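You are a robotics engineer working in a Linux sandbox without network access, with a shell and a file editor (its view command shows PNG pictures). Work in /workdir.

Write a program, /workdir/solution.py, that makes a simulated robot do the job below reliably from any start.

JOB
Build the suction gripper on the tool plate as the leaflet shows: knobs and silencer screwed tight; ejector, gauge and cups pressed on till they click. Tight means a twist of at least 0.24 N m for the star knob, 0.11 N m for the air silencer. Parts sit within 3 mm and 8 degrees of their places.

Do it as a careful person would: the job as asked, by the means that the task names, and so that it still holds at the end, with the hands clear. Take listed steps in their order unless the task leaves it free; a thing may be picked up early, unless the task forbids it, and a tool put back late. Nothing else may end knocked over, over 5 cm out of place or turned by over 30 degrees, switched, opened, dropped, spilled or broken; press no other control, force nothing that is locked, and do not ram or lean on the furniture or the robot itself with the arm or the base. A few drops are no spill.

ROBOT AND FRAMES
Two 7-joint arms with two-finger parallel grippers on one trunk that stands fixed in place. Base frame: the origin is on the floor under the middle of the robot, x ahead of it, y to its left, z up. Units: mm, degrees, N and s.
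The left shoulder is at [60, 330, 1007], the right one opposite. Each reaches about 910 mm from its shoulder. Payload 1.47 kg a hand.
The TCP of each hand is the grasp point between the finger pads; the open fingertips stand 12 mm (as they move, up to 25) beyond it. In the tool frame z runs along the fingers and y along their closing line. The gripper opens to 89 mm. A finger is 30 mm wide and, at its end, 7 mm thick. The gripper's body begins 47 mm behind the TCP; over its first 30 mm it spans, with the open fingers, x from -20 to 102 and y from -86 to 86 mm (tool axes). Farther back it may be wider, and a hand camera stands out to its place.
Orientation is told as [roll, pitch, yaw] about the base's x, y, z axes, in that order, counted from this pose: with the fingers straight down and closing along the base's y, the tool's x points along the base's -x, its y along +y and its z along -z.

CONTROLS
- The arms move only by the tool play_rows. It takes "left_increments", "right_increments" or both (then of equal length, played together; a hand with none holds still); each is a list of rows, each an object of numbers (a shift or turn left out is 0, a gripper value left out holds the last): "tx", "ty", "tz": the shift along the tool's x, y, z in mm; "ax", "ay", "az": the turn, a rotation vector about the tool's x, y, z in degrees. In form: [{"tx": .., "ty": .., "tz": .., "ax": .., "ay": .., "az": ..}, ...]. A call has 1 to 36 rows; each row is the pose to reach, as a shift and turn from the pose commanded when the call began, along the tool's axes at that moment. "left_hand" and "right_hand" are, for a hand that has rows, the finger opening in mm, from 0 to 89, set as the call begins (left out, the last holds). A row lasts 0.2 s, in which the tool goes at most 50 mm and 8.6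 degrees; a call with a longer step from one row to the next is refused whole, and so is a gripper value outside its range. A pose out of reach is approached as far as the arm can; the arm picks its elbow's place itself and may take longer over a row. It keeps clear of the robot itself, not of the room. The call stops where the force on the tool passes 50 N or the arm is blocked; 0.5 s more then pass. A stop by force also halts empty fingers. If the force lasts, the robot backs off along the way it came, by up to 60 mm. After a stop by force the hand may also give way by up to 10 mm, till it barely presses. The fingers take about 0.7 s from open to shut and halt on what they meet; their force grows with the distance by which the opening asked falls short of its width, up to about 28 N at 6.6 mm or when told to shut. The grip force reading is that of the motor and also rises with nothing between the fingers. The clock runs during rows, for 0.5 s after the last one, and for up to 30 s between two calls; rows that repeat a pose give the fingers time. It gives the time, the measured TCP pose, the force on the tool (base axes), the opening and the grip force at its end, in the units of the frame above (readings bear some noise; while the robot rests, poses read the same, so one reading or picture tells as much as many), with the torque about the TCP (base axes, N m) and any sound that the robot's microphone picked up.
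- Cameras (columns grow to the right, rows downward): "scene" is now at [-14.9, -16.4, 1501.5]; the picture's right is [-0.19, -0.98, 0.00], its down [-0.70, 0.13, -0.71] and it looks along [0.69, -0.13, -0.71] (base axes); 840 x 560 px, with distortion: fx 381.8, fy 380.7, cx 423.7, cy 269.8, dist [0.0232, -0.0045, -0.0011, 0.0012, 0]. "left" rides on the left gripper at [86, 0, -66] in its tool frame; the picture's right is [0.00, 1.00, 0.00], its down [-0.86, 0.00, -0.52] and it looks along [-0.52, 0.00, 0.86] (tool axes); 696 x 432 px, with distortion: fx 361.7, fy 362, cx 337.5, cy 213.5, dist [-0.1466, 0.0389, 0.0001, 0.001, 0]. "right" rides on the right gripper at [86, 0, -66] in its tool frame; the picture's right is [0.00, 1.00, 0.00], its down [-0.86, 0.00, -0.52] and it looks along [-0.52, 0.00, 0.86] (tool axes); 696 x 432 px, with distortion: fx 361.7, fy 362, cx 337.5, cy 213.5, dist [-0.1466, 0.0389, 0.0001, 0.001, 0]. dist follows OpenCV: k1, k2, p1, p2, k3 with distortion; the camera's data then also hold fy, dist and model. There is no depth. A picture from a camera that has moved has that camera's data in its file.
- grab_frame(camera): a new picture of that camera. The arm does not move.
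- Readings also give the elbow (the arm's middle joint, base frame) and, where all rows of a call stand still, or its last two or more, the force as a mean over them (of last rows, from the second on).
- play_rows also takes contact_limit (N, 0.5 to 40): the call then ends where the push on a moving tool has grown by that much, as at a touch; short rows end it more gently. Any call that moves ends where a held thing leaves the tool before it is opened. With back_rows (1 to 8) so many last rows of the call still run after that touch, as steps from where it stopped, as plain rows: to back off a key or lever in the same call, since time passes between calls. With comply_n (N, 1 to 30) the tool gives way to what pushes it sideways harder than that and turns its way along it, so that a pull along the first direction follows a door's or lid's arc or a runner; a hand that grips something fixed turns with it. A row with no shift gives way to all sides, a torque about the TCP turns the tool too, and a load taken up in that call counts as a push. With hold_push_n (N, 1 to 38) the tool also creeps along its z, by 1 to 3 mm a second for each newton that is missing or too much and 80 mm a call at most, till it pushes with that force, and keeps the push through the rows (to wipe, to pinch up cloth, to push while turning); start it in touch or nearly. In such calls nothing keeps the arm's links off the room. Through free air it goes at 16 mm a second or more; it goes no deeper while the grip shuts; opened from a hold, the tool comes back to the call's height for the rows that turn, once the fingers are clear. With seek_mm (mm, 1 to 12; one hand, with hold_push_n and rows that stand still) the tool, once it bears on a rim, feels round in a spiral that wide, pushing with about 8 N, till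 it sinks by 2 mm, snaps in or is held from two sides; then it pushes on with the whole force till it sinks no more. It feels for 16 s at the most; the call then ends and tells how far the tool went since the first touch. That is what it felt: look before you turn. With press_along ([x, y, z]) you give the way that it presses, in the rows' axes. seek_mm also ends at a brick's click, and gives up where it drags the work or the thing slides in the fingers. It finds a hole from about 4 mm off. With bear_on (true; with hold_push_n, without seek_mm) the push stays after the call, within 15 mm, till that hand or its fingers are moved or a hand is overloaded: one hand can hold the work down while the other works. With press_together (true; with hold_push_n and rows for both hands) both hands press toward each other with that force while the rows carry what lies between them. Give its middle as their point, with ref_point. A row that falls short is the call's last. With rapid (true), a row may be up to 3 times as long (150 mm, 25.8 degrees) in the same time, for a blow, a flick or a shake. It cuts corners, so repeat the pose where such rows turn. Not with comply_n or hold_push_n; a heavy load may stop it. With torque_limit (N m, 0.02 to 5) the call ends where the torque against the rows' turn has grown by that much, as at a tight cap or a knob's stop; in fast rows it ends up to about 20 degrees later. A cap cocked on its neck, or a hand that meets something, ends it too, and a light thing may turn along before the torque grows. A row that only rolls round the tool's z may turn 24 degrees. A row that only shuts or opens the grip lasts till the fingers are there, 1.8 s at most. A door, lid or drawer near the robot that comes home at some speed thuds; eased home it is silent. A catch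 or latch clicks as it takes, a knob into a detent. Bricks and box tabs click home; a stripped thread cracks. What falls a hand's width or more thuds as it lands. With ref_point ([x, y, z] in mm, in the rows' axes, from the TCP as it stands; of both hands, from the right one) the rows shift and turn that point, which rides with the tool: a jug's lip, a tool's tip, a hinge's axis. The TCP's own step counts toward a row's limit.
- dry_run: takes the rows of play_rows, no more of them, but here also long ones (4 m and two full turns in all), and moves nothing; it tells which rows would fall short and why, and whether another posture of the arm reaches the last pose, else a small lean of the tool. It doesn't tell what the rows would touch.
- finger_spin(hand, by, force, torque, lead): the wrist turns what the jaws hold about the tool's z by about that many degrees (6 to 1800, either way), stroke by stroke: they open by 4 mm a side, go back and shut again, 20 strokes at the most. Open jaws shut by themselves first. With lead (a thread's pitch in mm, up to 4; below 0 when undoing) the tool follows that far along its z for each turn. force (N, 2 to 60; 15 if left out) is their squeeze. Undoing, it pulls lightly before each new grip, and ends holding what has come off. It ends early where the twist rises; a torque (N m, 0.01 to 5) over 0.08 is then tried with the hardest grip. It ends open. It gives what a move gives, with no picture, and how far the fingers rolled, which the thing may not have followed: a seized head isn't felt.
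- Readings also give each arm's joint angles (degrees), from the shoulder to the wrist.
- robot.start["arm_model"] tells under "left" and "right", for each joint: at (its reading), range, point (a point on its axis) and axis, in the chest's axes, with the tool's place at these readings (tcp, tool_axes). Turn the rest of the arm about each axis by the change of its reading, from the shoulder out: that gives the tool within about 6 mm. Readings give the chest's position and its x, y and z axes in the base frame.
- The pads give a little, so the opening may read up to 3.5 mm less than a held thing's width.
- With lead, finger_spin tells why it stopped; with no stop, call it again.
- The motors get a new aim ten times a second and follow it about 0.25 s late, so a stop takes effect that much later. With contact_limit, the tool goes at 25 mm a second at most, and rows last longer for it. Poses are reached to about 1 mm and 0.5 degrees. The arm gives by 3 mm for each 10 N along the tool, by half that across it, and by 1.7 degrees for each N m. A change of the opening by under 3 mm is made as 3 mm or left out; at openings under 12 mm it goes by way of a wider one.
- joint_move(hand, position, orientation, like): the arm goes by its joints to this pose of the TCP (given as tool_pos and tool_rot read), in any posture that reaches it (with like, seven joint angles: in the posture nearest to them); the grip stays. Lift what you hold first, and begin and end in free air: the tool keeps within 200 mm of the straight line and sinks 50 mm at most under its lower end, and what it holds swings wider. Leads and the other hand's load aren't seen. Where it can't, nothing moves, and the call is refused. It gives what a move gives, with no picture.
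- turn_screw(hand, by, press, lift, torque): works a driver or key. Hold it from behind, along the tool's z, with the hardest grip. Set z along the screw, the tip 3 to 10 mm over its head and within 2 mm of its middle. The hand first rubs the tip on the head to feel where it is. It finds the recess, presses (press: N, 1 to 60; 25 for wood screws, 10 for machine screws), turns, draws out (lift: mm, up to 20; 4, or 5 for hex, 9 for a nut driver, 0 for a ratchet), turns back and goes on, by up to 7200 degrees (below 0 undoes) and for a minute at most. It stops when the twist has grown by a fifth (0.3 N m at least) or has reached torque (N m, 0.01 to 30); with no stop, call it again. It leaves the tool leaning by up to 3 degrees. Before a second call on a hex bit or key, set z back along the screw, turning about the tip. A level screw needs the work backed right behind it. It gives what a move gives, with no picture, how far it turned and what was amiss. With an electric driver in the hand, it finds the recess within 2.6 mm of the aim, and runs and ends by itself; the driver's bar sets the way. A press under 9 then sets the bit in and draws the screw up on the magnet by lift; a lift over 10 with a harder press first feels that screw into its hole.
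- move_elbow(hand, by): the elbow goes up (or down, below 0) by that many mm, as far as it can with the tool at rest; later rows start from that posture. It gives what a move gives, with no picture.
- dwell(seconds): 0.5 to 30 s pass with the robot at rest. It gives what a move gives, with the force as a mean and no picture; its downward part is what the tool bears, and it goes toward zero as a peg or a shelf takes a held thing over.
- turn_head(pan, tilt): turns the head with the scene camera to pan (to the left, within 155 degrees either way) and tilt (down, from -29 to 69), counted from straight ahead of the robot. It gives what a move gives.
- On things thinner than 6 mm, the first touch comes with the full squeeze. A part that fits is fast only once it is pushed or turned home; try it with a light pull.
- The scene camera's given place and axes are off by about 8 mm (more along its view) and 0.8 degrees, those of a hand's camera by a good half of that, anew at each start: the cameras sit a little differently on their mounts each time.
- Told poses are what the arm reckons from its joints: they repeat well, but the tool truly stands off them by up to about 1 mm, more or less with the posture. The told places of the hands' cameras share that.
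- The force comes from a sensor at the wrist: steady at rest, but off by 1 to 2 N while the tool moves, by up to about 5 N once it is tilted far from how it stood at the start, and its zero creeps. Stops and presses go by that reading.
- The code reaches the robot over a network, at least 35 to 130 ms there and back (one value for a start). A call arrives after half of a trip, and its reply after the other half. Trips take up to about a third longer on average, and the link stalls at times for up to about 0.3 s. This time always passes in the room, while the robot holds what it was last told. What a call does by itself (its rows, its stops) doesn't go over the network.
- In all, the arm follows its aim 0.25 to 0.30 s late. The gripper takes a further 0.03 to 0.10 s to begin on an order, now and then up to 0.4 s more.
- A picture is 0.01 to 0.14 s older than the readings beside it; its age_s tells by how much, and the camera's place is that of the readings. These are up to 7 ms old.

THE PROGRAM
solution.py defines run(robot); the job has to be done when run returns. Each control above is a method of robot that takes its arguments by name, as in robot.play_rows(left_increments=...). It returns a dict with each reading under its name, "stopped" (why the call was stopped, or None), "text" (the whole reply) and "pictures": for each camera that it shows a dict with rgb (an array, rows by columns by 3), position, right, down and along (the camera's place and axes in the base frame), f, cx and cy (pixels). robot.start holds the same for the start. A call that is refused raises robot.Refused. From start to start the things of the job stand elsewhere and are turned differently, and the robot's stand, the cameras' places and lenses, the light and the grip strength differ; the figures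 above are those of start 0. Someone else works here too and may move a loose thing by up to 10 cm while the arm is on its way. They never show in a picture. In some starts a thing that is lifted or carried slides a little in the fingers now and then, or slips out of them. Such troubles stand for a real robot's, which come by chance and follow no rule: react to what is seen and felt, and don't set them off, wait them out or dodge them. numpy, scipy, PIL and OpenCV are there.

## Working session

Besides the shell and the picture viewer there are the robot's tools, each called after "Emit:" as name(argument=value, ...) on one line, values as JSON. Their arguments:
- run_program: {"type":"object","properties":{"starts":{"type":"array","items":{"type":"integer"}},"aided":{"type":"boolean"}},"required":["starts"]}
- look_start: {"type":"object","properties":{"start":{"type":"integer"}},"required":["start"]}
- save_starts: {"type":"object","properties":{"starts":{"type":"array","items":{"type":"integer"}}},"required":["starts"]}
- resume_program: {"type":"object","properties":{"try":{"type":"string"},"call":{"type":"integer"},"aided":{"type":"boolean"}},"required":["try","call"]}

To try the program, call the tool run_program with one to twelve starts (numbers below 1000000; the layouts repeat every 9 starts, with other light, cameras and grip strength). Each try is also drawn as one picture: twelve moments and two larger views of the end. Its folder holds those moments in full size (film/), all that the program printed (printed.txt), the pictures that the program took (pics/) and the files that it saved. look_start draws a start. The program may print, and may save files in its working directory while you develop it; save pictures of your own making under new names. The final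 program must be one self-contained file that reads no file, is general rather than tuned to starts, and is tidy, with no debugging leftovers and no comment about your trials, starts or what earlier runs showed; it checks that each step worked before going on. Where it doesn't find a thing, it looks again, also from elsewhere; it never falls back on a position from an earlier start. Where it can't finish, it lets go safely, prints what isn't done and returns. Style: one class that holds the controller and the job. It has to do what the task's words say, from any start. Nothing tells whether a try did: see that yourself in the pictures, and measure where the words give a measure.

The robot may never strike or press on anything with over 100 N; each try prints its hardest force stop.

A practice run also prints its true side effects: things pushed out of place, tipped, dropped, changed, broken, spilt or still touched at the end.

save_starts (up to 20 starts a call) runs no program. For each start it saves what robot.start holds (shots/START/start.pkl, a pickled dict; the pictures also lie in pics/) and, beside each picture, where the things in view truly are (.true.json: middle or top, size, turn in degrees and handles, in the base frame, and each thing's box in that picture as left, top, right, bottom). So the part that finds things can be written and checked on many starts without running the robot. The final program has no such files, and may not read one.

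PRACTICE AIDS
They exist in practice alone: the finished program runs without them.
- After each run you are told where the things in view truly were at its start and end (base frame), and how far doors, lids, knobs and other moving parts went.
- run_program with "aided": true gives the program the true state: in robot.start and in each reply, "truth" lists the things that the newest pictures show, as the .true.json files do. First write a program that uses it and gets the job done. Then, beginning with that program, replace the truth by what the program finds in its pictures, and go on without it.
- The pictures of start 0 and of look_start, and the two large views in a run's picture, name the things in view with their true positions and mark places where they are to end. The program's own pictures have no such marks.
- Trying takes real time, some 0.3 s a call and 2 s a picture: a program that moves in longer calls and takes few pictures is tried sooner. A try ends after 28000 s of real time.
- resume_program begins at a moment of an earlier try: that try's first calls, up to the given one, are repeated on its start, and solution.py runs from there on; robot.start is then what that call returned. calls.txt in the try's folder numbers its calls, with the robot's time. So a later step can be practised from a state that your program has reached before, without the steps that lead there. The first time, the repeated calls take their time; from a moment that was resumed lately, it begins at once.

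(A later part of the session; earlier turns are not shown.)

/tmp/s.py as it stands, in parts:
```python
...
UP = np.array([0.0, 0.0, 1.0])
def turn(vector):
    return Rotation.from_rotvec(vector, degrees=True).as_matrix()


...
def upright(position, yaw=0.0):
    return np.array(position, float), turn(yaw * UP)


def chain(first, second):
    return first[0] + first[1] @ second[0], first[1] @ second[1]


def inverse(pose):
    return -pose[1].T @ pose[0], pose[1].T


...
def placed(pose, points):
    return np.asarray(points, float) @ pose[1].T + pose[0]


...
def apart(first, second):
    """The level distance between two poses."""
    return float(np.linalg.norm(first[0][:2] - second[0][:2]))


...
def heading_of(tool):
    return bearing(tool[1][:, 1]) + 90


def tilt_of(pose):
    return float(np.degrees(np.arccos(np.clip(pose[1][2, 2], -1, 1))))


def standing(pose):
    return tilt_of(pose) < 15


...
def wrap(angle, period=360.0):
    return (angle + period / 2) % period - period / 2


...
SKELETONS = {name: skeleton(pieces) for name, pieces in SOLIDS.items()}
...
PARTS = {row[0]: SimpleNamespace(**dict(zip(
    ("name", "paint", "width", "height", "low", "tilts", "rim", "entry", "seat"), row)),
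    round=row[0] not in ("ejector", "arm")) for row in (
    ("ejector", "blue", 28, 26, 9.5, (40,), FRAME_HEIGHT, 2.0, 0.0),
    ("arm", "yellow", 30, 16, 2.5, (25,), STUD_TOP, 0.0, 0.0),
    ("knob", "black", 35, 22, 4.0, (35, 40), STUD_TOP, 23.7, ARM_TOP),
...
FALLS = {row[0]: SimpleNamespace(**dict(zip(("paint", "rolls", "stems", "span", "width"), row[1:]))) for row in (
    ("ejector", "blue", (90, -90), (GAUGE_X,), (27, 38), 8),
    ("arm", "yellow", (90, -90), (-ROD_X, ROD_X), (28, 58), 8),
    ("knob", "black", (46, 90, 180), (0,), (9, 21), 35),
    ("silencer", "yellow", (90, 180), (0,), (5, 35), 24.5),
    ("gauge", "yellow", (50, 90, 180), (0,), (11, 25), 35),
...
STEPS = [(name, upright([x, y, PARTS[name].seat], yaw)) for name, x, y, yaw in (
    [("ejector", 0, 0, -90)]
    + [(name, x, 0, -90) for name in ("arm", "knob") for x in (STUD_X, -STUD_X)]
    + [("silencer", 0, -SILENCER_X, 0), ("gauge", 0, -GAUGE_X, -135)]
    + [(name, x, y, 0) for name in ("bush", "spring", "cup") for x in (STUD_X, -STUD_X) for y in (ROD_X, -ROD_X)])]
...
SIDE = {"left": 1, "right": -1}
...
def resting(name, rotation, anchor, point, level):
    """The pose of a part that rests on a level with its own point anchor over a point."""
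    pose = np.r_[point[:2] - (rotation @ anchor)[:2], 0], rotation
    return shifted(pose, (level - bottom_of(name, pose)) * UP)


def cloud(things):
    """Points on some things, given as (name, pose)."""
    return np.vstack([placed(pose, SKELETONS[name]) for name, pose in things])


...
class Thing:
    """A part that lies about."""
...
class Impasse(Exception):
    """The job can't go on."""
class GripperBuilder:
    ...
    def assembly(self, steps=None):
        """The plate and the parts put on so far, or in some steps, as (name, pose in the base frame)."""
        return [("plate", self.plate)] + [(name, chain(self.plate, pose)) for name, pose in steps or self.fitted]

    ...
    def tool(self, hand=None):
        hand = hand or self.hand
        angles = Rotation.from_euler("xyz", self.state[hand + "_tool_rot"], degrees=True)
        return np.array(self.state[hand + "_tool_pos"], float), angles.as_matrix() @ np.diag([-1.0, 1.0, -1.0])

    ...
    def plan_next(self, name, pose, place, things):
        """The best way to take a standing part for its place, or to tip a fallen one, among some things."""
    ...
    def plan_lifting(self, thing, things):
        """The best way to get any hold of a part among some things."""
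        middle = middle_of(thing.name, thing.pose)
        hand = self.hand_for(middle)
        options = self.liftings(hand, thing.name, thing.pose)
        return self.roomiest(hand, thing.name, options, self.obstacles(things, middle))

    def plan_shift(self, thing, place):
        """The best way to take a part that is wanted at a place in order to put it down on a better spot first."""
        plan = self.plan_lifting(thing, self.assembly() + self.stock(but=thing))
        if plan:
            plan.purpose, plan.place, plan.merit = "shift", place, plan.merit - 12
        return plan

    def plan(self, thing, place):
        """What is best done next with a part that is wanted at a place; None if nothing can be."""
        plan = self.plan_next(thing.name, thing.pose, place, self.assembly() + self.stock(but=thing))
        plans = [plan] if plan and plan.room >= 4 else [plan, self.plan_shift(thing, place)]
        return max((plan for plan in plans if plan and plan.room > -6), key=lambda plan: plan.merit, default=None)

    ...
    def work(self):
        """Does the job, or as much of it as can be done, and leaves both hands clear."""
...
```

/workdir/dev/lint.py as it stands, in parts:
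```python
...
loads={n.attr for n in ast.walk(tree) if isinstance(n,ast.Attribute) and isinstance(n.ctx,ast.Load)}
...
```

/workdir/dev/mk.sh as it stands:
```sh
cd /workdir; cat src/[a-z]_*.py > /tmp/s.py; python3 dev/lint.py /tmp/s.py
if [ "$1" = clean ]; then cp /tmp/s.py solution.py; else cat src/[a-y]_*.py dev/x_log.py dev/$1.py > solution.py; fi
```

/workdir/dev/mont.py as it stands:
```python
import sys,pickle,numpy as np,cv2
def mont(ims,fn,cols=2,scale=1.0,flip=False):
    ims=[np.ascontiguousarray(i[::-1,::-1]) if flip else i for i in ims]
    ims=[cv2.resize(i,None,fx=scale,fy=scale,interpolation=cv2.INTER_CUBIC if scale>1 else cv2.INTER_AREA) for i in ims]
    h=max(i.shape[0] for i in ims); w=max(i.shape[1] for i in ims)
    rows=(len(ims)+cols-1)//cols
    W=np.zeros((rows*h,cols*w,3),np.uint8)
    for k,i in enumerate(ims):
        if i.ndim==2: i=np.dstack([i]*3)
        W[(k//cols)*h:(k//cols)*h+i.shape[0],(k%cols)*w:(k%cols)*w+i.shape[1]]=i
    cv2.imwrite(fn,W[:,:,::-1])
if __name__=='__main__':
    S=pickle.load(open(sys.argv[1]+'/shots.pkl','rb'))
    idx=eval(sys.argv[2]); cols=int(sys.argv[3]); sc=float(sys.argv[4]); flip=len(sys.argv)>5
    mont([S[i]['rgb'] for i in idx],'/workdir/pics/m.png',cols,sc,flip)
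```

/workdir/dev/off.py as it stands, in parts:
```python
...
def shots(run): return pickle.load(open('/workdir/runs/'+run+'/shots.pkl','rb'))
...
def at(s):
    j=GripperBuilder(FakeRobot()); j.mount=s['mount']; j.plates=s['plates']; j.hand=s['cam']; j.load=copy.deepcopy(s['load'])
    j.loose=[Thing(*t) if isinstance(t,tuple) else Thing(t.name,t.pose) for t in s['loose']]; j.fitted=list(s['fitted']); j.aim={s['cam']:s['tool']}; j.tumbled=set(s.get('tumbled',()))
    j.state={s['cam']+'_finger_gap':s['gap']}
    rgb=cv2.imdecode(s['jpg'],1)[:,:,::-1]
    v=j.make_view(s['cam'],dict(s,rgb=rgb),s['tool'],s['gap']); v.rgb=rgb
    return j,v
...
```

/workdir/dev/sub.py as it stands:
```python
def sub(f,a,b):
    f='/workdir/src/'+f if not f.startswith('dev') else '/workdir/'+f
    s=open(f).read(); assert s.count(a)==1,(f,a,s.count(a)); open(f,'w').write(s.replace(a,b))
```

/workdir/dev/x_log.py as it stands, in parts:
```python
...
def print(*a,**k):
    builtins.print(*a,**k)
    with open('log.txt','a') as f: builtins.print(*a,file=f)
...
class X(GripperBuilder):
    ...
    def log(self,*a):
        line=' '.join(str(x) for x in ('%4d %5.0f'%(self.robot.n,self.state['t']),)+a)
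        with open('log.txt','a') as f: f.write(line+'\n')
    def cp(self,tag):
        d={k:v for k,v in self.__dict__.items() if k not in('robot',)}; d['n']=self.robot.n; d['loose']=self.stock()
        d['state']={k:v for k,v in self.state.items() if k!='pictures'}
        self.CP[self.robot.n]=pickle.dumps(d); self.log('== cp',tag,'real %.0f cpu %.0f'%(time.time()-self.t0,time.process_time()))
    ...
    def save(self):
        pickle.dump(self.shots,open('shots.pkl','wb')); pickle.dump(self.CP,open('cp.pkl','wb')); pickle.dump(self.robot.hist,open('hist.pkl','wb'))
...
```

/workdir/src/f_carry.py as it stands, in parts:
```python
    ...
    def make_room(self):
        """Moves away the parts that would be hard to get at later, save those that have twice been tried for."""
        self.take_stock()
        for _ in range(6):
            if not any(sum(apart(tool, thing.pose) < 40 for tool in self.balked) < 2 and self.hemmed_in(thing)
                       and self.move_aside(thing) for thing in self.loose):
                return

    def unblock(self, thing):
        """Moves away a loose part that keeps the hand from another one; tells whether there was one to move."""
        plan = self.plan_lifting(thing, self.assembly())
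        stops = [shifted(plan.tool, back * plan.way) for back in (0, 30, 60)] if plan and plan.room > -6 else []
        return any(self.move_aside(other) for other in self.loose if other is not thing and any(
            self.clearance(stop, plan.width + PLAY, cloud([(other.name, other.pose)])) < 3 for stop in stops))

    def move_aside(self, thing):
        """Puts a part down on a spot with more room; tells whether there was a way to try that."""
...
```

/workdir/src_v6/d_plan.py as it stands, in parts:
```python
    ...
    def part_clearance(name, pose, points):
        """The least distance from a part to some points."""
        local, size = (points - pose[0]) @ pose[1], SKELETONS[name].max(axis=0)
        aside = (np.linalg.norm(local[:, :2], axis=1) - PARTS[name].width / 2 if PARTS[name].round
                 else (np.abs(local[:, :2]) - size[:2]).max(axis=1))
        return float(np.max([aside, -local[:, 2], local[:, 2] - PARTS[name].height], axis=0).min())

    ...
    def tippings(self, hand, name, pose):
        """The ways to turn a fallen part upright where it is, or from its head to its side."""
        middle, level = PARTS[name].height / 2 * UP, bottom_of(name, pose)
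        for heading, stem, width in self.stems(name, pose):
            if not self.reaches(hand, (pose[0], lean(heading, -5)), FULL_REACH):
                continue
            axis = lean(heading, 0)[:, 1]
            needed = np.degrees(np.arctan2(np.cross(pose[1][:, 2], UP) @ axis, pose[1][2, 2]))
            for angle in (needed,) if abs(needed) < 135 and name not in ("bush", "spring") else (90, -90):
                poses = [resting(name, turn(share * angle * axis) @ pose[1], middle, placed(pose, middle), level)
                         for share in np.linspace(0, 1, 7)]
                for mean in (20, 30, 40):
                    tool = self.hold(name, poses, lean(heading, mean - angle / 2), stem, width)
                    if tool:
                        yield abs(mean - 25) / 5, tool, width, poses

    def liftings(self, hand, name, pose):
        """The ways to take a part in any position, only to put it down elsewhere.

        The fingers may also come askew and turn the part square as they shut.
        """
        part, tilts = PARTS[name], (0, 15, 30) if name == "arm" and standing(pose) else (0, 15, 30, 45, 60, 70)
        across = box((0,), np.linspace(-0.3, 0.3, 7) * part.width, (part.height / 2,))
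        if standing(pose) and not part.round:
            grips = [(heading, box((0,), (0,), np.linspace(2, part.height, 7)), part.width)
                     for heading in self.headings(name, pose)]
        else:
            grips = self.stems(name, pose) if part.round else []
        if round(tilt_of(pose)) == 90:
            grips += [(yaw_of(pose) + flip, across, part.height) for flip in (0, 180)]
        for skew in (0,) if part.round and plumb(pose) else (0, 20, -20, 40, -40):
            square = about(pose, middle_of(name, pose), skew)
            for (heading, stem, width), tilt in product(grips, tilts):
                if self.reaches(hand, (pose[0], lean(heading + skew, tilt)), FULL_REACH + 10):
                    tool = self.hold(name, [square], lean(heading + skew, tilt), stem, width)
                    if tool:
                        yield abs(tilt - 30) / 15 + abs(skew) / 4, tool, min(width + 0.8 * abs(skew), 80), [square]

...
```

```bash
cd /workdir; head -30 runs/039_start87/log.txt | cut -c1-200; grep -n SHIFT runs/039_start87/log.txt | cut -c1-200
```

```text
 157   218 == cp 2 real 0 cpu 1
 157   218 STEP 2 arm [-70.   0.   0.]
 160   222   pick arm (731.0 219.5 740.4 y1 t0) left hd 1 tilt 25 room 14.1  #0
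 171   236    load #2 [-0.5 -0.2  0. ] bias -0.7 sup 1.00/151 gap 30.1 
 174   241    load #3 [-0.1 -0.   0. ] bias -0.7 sup 0.99/150 gap 30.1 
 174   241    measure #3 [-0.1 -0.4  0. ] 0.1  hd -90
 180   250      lower [0.1 0.5 0.1] F [ 0.6  0.8 -2.2] gap 30.1
 185   256    arm at (-70.0 0.0 0.0 y-90 t0) #4 (-69.7 -0.6 -0.1 y-90 t0) 0.97
 185   256 == cp 3 real 32 cpu 4
 185   256 STEP 3 knob [70.  0. 16.]
 188   261   pick knob (716.4 285.4 740.4 y-116 t0) left hd -1 tilt 40 room 37.5  #5
 199   273    load #7 [ 0.  -0.3  0. ] bias -0.9 sup 1.00/112 gap 34.4 
 202   278    load #8 [-0. -0.  0.] bias -0.9 sup 0.86/112 gap 34.4 
 202   278    measure #8 [ 0.1 -0.2  0. ] -0.2  hd 12
 208   285      lower [-0.3  0.4  7.3] F [ 0.5 -0.1 -0.2] gap 34.4
 313   552    screw 29 -0.07 -0.06 -0.03 -0.01 0.03 0.04 | 0.04 0.02 0.02 0.12 0.19 0.34 0.39 0.28 0.48 0.51
 315   554 == cp 4 real 275 cpu 6
 315   554 STEP 4 knob [-70.   0.  16.]
 318   560   pick knob (532.3 295.7 740.4 y79 t0) left hd -11 tilt 35 room 97.7  #9
 329   572    load #11 [-0.4  0.   0. ] bias -0.2 sup 0.90/111 gap 34.7 
 332   577    load #12 [ 0.2 -0.   0. ] bias -0.2 sup 0.84/111 gap 34.7 
 332   577    measure #12 [ 0.  -0.1  0. ] -0.1  hd 8
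 338   585      lower [0.  0.  7.7] F [ 0.8 -0.5  0. ] gap 34.7
 441   842    screw 28 -0.05 -0.02 -0.01 -0.00 0.02 0.05 | 0.04 0.06 0.20 0.46 0.34 0.38 0.24 0.21 0.66 0.67
 443   845 == cp 5 real 526 cpu 8
 443   845 STEP 5 silencer [  0. -25.  26.]
 446   850   pick silencer (894.8 311.1 740.4 y0 t0) left hd 0 tilt 45 room 65.3  #13
 458   864    load #15 [ 0. -0. -0.] bias 0.0 sup 0.60/52 gap 24.8 
 461   870    load #16 [0. 0. 0.] bias 0.0 sup 0.46/52 gap 24.8 
 461   870    measure #16 [ 0.3 -0.   0. ] -0.2  hd 8
131: 873  1498   SHIFT cup (792.0 -186.4 762.2 y-118 t87) right hd 12 tilt 70 room -0.2  #65
137: 886  1513   SHIFT cup (792.7 -186.3 762.2 y-116 t87) right hd 14 tilt 70 room -0.3  #67
143: 901  1533   SHIFT cup (791.7 -186.4 762.2 y-117 t87) right hd 13 tilt 70 room -0.1  #69
149: 916  1554   SHIFT cup (791.8 -186.2 762.2 y-117 t87) right hd 13 tilt 70 room 0.1  #71
154: 931  1571   SHIFT cup (792.5 -186.3 762.2 y-116 t87) right hd 14 tilt 70 room -0.2  #73
159: 946  1592   SHIFT cup (792.4 -186.0 762.2 y-116 t87) right hd 14 tilt 70 room -0.1  #75
```

```bash
cd /workdir; sh dev/mk.sh full; cd dev; cat off.py | head -60; cat > t70.py <<'E'
from off import *
import pickle,time
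d=pickle.loads(pickle.load(open('/workdir/runs/038_start87/cp.pkl','rb'))[157])
S=shots('038_start87'); j,v=at(S[30])
j.plates=d['plates']; j.loose=[Thing(*t) for t in d['loose']]; j.balked=d['balked']; j.bare=d['bare']
for k in (0,1,2,3,15,16,17,18):
  j.fitted=list(STEPS[:k])
  for t in j.loose:
    if t.name=='cup' and not standing(t.pose):
        t0=time.time()
        *things,(_,place)=j.assembly(STEPS)
        later=j.plan_next(t.name,t.pose,place,things); p=j.plan_shift(t,place); q=j.plan_lifting(t,j.assembly()); n=j.plan(t,place)
        f=lambda p:p and '%.1f hd %.0f tilt %.0f'%(p.room,wrap(heading_of(p.tool)),np.degrees(np.arctan2(p.tool[1][2,0],-p.tool[1][2,2])))
        print(k,t.pose[0],'later',f(later),'shift',f(p),'free',f(q),'plan',f(n),[apart(b,t.pose) for b in j.balked],time.time()-t0)
E
python3 t70.py
```

```text
unused globals ['PIN_TOP', '_', 'lobe', 'skeleton']
import sys,pickle,json,glob,time,copy; sys.path.insert(0,'/workdir/dev')
from mont import mont
exec(''.join(open(f).read() for f in sorted(glob.glob('/workdir/src/[a-y]_*.py'))))
np.set_printoptions(precision=2,suppress=True,linewidth=170)
def shots(run): return pickle.load(open('/workdir/runs/'+run+'/shots.pkl','rb'))
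class FakeRobot:
    Refused=RuntimeError
    start={h+k:v for h in('left','right') for k,v in(('_tool_pos',[0,0,0]),('_tool_rot',[0,0,0]))}
    start['arm_model']=pickle.load(open('/workdir/shots/0/start.pkl','rb'))['arm_model']
def at(s):
    j=GripperBuilder(FakeRobot()); j.mount=s['mount']; j.plates=s['plates']; j.hand=s['cam']; j.load=copy.deepcopy(s['load'])
    j.loose=[Thing(*t) if isinstance(t,tuple) else Thing(t.name,t.pose) for t in s['loose']]; j.fitted=list(s['fitted']); j.aim={s['cam']:s['tool']}; j.tumbled=set(s.get('tumbled',()))
    j.state={s['cam']+'_finger_gap':s['gap']}
    rgb=cv2.imdecode(s['jpg'],1)[:,:,::-1]
    v=j.make_view(s['cam'],dict(s,rgb=rgb),s['tool'],s['gap']); v.rgb=rgb
    return j,v
def canvas(v,sc=2): return cv2.resize((255*np.clip(v.image/1.7,0,1)**0.7).astype(np.uint8),None,fx=sc,fy=sc,interpolation=cv2.INTER_CUBIC)
def dots(im,px,sc,col,r=0):
    for a in px:
        x,y=((a+.5)*sc-.5).round().astype(int)
        if 0<=x<im.shape[1] and 0<=y<im.shape[0]: cv2.circle(im,(int(x),int(y)),r,col,-1)
def proj(j,v,P): return j.pixels(v,j.flatten(j.camera(v),np.atleast_2d(P)))
def draw(j,v,items,sc=2,im=None):
    im=canvas(v,sc) if im is None else im
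    for model,pose in items:
        for sp,a,n,p in j.outline(v,model,pose): dots(im,a,sc,(255,0,255),1 if sc>2 else 0)
    return im
GB=GripperBuilder(FakeRobot())
0 [ 792.66 -185.75  762.18] later None shift 13.4 hd -26 tilt 30 free 13.4 hd -26 tilt 30 plan 13.4 hd -26 tilt 30 [89.01636495204238] 0.06460952758789062
1 [ 792.66 -185.75  762.18] later None shift 13.4 hd -26 tilt 30 free 13.4 hd -26 tilt 30 plan 13.4 hd -26 tilt 30 [89.01636495204238] 0.07117319107055664
2 [ 792.66 -185.75  762.18] later None shift -1.6 hd 14 tilt 45 free 8.5 hd 14 tilt 60 plan -1.6 hd 14 tilt 45 [89.01636495204238] 0.28786182403564453
3 [ 792.66 -185.75  762.18] later None shift -1.6 hd 14 tilt 45 free 2.1 hd 14 tilt 45 plan -1.6 hd 14 tilt 45 [89.01636495204238] 0.3943455219268799
15 [ 792.66 -185.75  762.18] later None shift -1.6 hd 14 tilt 45 free -0.2 hd 14 tilt 70 plan -1.6 hd 14 tilt 45 [89.01636495204238] 0.39098405838012695
16 [ 792.66 -185.75  762.18] later None shift -1.6 hd 14 tilt 45 free -0.2 hd 14 tilt 70 plan -1.6 hd 14 tilt 45 [89.01636495204238] 0.39415717124938965
17 [ 792.66 -185.75  762.18] later None shift -10.0 hd 14 tilt 60 free -0.2 hd 14 tilt 70 plan None [89.01636495204238] 0.42615604400634766
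18 [ 792.66 -185.75  762.18] later None shift -10.0 hd 14 tilt 60 free -0.2 hd 14 tilt 70 plan None [89.01636495204238] 0.4152066707611084
```

```bash
cd /workdir/dev; cat > t71.py <<'E'
from off import *
from multiprocessing import Pool
S=shots('036_start82'); s=S[90]
def one(a):
    name,x,y,yaw=a
    j,v=at(s); j.plates={h:upright([710,-20,785]) for h in SIDE}
    k=max(i for i,(n,_) in enumerate(STEPS) if n==name); j.fitted=list(STEPS[:k]); j.hand='right'
    roll=[r for r in FALLS[name].rolls if abs(r-90)<5][0]
    t=Thing(name,resting(name,turn(yaw*UP)@turn([roll,0,0]),PARTS[name].height/2*UP,np.array([x,y,0.]),740)); j.loose=[t]
    if j.part_clearance(name,t.pose,cloud(j.assembly()))<1 or np.hypot(x-710,y+20)<85: return ' '
    p=j.plan(t,chain(j.plate,STEPS[k][1]))
    return '#' if p is None else '-' if p.room<-2 else 'o' if p.room<1 else 's' if p.purpose=='shift' else '.'
if __name__=='__main__':
  with Pool(2) as P:
    for name in sys.argv[1:]:
        ys=range(-130,-221,-18) if name in('bush','spring','cup') else range(90,181,18)
        print(name,list(ys))
        for x in range(840,600,-40): print(x,' | '.join(''.join(P.map(one,[(name,x,y,yaw) for yaw in (0,30,60,90,120,150)])) for y in ys))
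E
python3 t71.py cup spring > /tmp/before.txt; cat > /tmp/e.py <<'E'
from sub import sub
sub('d_plan.py','''        if round(tilt_of(pose)) == 90:''','''        if abs(tilt_of(pose) - 90) < 5:''')
sub('d_plan.py','''                    if tool:
                        yield abs(tilt - 30) / 15 + abs(skew) / 4, tool, min(width + 0.8 * abs(skew), 80), [square]
''','''                    if tool:
                        span = 2 * np.abs(placed(chain(inverse(tool), pose), SKELETONS[name])[:, 1]).max()
                        opening = np.clip(span, width, min(width + 0.8 * abs(skew), 80))
                        yield abs(tilt - 30) / 15 + abs(skew) / 4, tool, opening, [square]
''')
sub('f_carry.py','''                       and self.move_aside(thing) for thing in self.loose):''','''                       and (self.move_aside(thing) or self.unblock(thing)) for thing in self.loose):''')
E
PYTHONPATH=. python3 /tmp/e.py; python3 t70.py; python3 t71.py cup spring > /tmp/after.txt; paste /tmp/before.txt /tmp/after.txt
```

```text
0 [ 792.66 -185.75  762.18] later None shift 13.4 hd -26 tilt 30 free 13.4 hd -26 tilt 30 plan 13.4 hd -26 tilt 30 [89.01636495204238] 0.0997915267944336
1 [ 792.66 -185.75  762.18] later None shift 13.4 hd -26 tilt 30 free 13.4 hd -26 tilt 30 plan 13.4 hd -26 tilt 30 [89.01636495204238] 0.09932661056518555
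2 [ 792.66 -185.75  762.18] later None shift 2.1 hd 14 tilt 45 free 10.7 hd 64 tilt 45 plan 2.1 hd 14 tilt 45 [89.01636495204238] 0.3903059959411621
3 [ 792.66 -185.75  762.18] later None shift 2.1 hd 14 tilt 45 free 10.7 hd 64 tilt 45 plan 2.1 hd 14 tilt 45 [89.01636495204238] 0.419536828994751
15 [ 792.66 -185.75  762.18] later None shift 2.1 hd 14 tilt 45 free 10.7 hd 64 tilt 45 plan 2.1 hd 14 tilt 45 [89.01636495204238] 0.5117933750152588
16 [ 792.66 -185.75  762.18] later None shift 2.1 hd 14 tilt 45 free 10.7 hd 64 tilt 45 plan 2.1 hd 14 tilt 45 [89.01636495204238] 0.5203776359558105
17 [ 792.66 -185.75  762.18] later None shift -2.0 hd 84 tilt 45 free 12.5 hd 64 tilt 60 plan -2.0 hd 84 tilt 45 [89.01636495204238] 0.563887357711792
18 [ 792.66 -185.75  762.18] later None shift -2.0 hd 84 tilt 45 free 12.5 hd 64 tilt 60 plan -2.0 hd 84 tilt 45 [89.01636495204238] 0.5684988498687744
cup [-130, -148, -166, -184, -202, -220]	cup [-130, -148, -166, -184, -202, -220]
840 ###### | ###### | o####o | s###os | s##oss | s#ssss	840 ###### | ##-### | oos-#o | ssssos | ssssss | ssssss
800        |   ##so | ss#oss | ss#sss | ss#sss | ssosss	800        |   ssso | ssssss | ssssss | ssssss | ssssss
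760        |  s#-   | ss#sss | ss-sss | ssssss | ssssss	760        |  sss   | ssssss | ssssss | ssssss | ssssss
720 ss###s | ss##ss | ss##ss | ss-sss | ssssss | sss.ss	720 ssssss | ssssss | ssssss | ssssss | ssssss | sss.ss
680 ss##-- | ss--os | sss-ss | ssssss | ssssss | sss.ss	680 ssssss | ssssss | ssssss | ssssss | ssssss | sss.ss
640        |    s   | ssosss | ssssss | ssssss | sss..s	640        |    s   | ssssss | ssssss | ssssss | sss..s
spring [-130, -148, -166, -184, -202, -220]	spring [-130, -148, -166, -184, -202, -220]
840 ##o##o | sssoss | ssssss | ssssss | ssssss | ssssss	840 ##o##o | ssssss | ssssss | ssssss | ssssss | ssssss
800 ssosso | ssssss | ssssss | ssssss | ssssss | ssssss	800 ssosso | ssssss | ssssss | ssssss | ssssss | ssssss
760 ssssss | ssssss | ssssss | ssssss | ssssss | ssssss	760 ssssss | ssssss | ssssss | ssssss | ssssss | ssssss
720 ssssss | ssssss | ssssss | ssssss | ssssss | ssssss	720 ssssss | ssssss | ssssss | ssssss | ssssss | ssssss
680 ssssss | ssssss | ssssss | ssssss | ssssss | sss.ss	680 ssssss | ssssss | ssssss | ssssss | ssssss | sss.ss
640 ssssss | ssssss | ssssss | ssssss | ss...s | ss...s	640 ssssss | ssssss | ssssss | ssssss | ss...s | ss...s
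```

```bash
cd /workdir; cat > dev/res.sh <<'E'
# usage: res.sh RUN call [stop] -> builds a solution that resumes there
cd /workdir
cat > dev/resume.py <<F
def run(robot):
    j=X(robot,('$1',$2)); X.prepare=lambda s:None
    step=X.do_step
    def do_step(s,*a):
        if s.done>=${3:-99}: raise Impasse('stop')
        return step(s,*a)
    X.do_step=do_step
    try:
        j.work(); j.log('END real %.0f'%(time.time()-j.t0))
    except Exception: print(traceback.format_exc())
    finally: j.save()
F
sh dev/mk.sh resume; grep -E "^ *$2 .*== cp" runs/$1/log.txt
E
sh dev/res.sh 038_start87 157 3
```

```text
unused globals ['PIN_TOP', '_', 'lobe', 'skeleton']
 157   218 == cp 2 real 236 cpu 18
```

Emit:
resume_program(try="038_start87", call=157)

```text
start 87: the program ran to its end; ended at 306 s after 59 calls; force stops 0; side effects: none; picture: runs/040_start87/film.png
truly, at the start (base frame, mm): cup arm middle [638.0, 132.0, 778.0], turned -10.0 degrees; guide bush middle [599.0, -76.0, 748.0], turned 63.0 degrees; coil spring middle [531.0, -65.0, 753.0], turned 50.0 degrees; guide bush middle [653.0, -142.0, 748.0], turned 79.0 degrees; coil spring middle [549.0, -166.0, 753.0], turned 88.0 degrees; cup arm middle [731.0, 219.0, 778.0], turned 1.0 degrees; guide bush middle [584.0, -204.0, 748.0], turned 116.0 degrees; coil spring middle [702.0, -203.0, 753.0], turned 84.0 degrees; guide bush middle [539.0, -372.0, 748.0], turned 72.0 degrees; coil spring middle [555.0, -278.0, 753.0], turned 118.0 degrees; star knob middle [533.0, 296.0, 751.0], turned 118.0 degrees; suction cup middle [715.0, -147.0, 760.0], turned 103.0 degrees; suction cup middle [701.0, -258.0, 760.0], turned 90.0 degrees; star knob middle [716.0, 285.0, 751.0],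 turned 77.0 degrees; suction cup middle [804.0, -239.0, 760.0], turned 107.0 degrees; suction cup middle [743.0, -343.0, 760.0], turned 70.0 degrees
truly, at the end (base frame, mm): cup arm middle [780.0, -20.0, 823.0], turned -90.0 degrees; guide bush middle [599.0, -76.0, 748.0], turned 63.0 degrees; coil spring middle [531.0, -65.0, 753.0], turned 50.0 degrees; guide bush middle [653.0, -142.0, 748.0], turned 79.0 degrees; coil spring middle [549.0, -166.0, 753.0], turned 88.0 degrees; cup arm middle [640.0, -20.0, 823.0], turned -90.0 degrees; guide bush middle [584.0, -204.0, 748.0], turned 116.0 degrees; coil spring middle [702.0, -203.0, 753.0], turned 84.0 degrees; guide bush middle [539.0, -372.0, 748.0], turned 72.0 degrees; coil spring middle [555.0, -278.0, 753.0], turned 118.0 degrees; star knob middle [533.0, 296.0, 751.0], turned 118.0 degrees; suction cup middle [540.0, -495.0, 761.0], turned 51.0 degrees; suction cup middle [701.0, -258.0, 760.0], turned 90.0 degrees; star knob middle [716.0, 285.0, 751.0], turned 77.0 degrees; suction cup middle [804.0, -239.0, 760.0], turned 107.0 degrees; suction cup middle [743.0, -343.0, 760.0], turned 70.0 degrees
Stopped: stop. Not put on: 2 x knob, 1 x silencer, 1 x gauge, 4 x bush, 4 x spring, 4 x cup
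```

```bash
cd /workdir; head -40 runs/040_start87/log.txt | cut -c1-200; sh dev/res.sh 038_start87 884
```

```text
 157   218 == cp 2 real 0 cpu 1
 157   218 STEP 2 arm [-70.   0.   0.]
 162   227   SHIFT cup (792.4 -185.7 762.2 y-116 t87) right hd 14 tilt 45 room 2.0 slant #0
 172   239    grasp True gap 43.2
 173   240    set down (560.6 -490.1 762.2 y-90 t87)
 174   240    route: tried 20 dry 1 strain 2.2 2.1s [ 11  39  -2 114 -13 -18  10] -> [-71  32  42 151 -12 -33 -28] L
 177   252      felt after 22.0 of 32.0 F [-1.1  0.   0.1]
 178   253      felt after 0.3 of 10.0 F [-0.6  0.1  0.2]
 181   256    route: tried 2 dry 1 strain 0.6 0.0s [-76  27  47 152 -15 -29 -23] -> [-58 -12  46 148  32   8 -24] 
 184   260   notice #2 0.5s +cup[ 540 -495]t87 missing {}
 189   267   pick arm (731.3 219.5 740.4 y1 t0) left hd 1 tilt 25 room 14.1  #3
 200   281    load #5 [ 0.  -0.2  0. ] bias -1.0 sup 1.00/150 gap 30.1 
 203   286    load #6 [-0. -0.  0.] bias -1.0 sup 0.99/150 gap 30.1 
 203   286    measure #6 [-0.3 -0.1  0. ] 0.0  hd -90
 207   293      lower [ 0.1  0.2 -0.2] F [ 1.2  0.2 -2.4] gap 30.1
 212   299    arm at (-70.0 0.0 0.0 y-90 t0) #7 (-70.0 -0.5 -0.4 y-90 t0) 0.97
Stopped: stop. Not put on: 2 x knob, 1 x silencer, 1 x gauge, 4 x bush, 4 x spring, 4 x cup
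 216   306 END real 93
unused globals ['PIN_TOP', '_', 'lobe', 'skeleton']
 884  1515 == cp 18 real 1491 cpu 42
```

Emit:
resume_program(try="038_start87", call=884)

```text
start 87: the program ran to its end; ended at 1632 s after 84 calls; force stops 0; side effects: none; picture: runs/041_start87/film.png
truly, at the start (base frame, mm): cup arm middle [638.0, 132.0, 778.0], turned -10.0 degrees; guide bush middle [599.0, -76.0, 748.0], turned 63.0 degrees; coil spring middle [531.0, -65.0, 753.0], turned 50.0 degrees; guide bush middle [653.0, -142.0, 748.0], turned 79.0 degrees; coil spring middle [549.0, -166.0, 753.0], turned 88.0 degrees; cup arm middle [731.0, 219.0, 778.0], turned 1.0 degrees; guide bush middle [584.0, -204.0, 748.0], turned 116.0 degrees; coil spring middle [702.0, -203.0, 753.0], turned 84.0 degrees; guide bush middle [539.0, -372.0, 748.0], turned 72.0 degrees; coil spring middle [555.0, -278.0, 753.0], turned 118.0 degrees; star knob middle [533.0, 296.0, 751.0], turned 118.0 degrees; suction cup middle [715.0, -147.0, 760.0], turned 103.0 degrees; suction cup middle [701.0, -258.0, 760.0], turned 90.0 degrees; star knob middle [716.0, 285.0, 751.0], turned 77.0 degrees; suction cup middle [804.0, -239.0, 760.0], turned 107.0 degrees; suction cup middle [743.0, -343.0, 760.0], turned 70.0 degrees
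truly, at the end (base frame, mm): cup arm middle [780.0, -20.0, 823.0], turned -90.0 degrees; guide bush middle [641.0, 77.0, 814.0], turned 93.0 degrees; coil spring middle [781.0, 78.0, 835.0], turned 50.0 degrees; guide bush middle [640.0, -117.0, 814.0], turned 0.0 degrees; coil spring middle [780.0, -116.0, 835.0], turned 89.0 degrees; cup arm middle [640.0, -20.0, 823.0], turned -90.0 degrees; guide bush middle [780.0, -117.0, 814.0], turned 106.0 degrees; coil spring middle [639.0, -116.0, 835.0], turned 114.0 degrees; guide bush middle [781.0, 77.0, 814.0], turned 111.0 degrees; coil spring middle [641.0, 77.0, 835.0], turned 137.0 degrees; star knob middle [640.0, -20.0, 812.0], turned 99.0 degrees; suction cup middle [640.0, -117.0, 868.0], turned 33.0 degrees; suction cup middle [780.0, 77.0, 868.0], turned 110.0 degrees; star knob middle [780.0, -20.0, 812.0], turned 56.0 degrees; suction cup middle [640.0, 77.0, 868.0], turned 127.0 degrees; suction cup middle [780.0, -117.0, 868.0], turned 91.0 degrees
The suction gripper is built.
```

```bash
cd /workdir; head -40 runs/041_start87/log.txt | cut -c1-200
```

```text
 884  1515 == cp 18 real 0 cpu 1
 884  1515 STEP 18 cup [-70. -97.  63.]
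 887  1519   SHIFT cup (793.0 -186.1 762.2 y-116 t87) right hd 64 tilt 60 room 12.7  #0
 894  1528    grasp True gap 33.7
 894  1528    set down (540.4 -210.1 762.2 y-180 t87)
 895  1528    route: tried 10 dry 1 strain 4.5 1.5s [-37  76  57  83  14  23 -98] -> [ 75  53 -45 152  15 -56  44] L
 898  1540      felt after 22.0 of 32.0 F [-1.   1.8 -0.7]
 899  1541      felt after 0.6 of 10.0 F [-1.8  1.9 -0.5]
 902  1544    route: tried 2 dry 1 strain 0.8 0.1s [ 74  44 -45 154  16 -54  36] -> [ 57 -20 -48 152 -51  13  39] 
 905  1550   notice #2 0.8s +cup[ 541 -191]t87 missing {}
 908  1555   TIP cup (540.8 -211.4 762.2 y-180 t87) right hd 90 tilt -24 room 13.7  #3
 918  1567    grasp True gap 37.3
 920  1573      felt after 2.2 of 20.0 F [-1.5  1.6  0.4]
 921  1574      felt after 0.8 of 10.0 F [-1.5  1.3  0.5]
 927  1582   notice #5 0.6s +cup[ 540 -188] missing {}
 928  1582    route: tried 2 dry 1 strain 0.8 0.1s [ -2 -14  23 154  24   7 -17] -> [-38   9  58 152  18 -18 -22] 
 930  1586   pick cup (540.0 -188.8 740.4 y0 t0) right hd 20 tilt 40 room 57.4  #6
 941  1598    load #8 [-0.2  0.5  0. ] bias 1.5 sup 0.67/88 gap 37.3 
 944  1601    load #9 [-0.  -0.4 -0. ] bias 1.5 sup 1.00/99 gap 43.6 
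 944  1601    measure #9 [-0.4  0.1  0. ] -0.1  hd 20
 950  1609      lower [0.3 0.2 9.4] F [-2.2  1.5 -1. ] gap 43.9
 957  1617    ! ['heard: snap'] [ 635.  -118.6  890.3] by push push
 964  1626    press 0/5.1 0/2.1 3/1.3 8/1.2 12/1.2 16/1.0 19/0.1 rise 0.1
The suction gripper is built.
 968  1632 END real 140
```

```bash
cd /workdir; grep -l "pop" runs/03[3-8]_*/log.txt; grep -h "heard" runs/03[3-8]_*/log.txt | sed 's/.*! //; s/\] \[.*\] by/ by/' | sort | uniq -c | sort -rn | head -20; sh dev/mk.sh full
```

```text
runs/034_start63/log.txt
runs/038_start87/log.txt
    277 ['heard: snap' by push push
      2 ['heard: pop' by travel travel
      1 ['heard: snap, snap' by push push
      1 ['heard: snap' by travel travel
      1 ['heard: pop' by lower engage
unused globals ['PIN_TOP', '_', 'lobe', 'skeleton']
```

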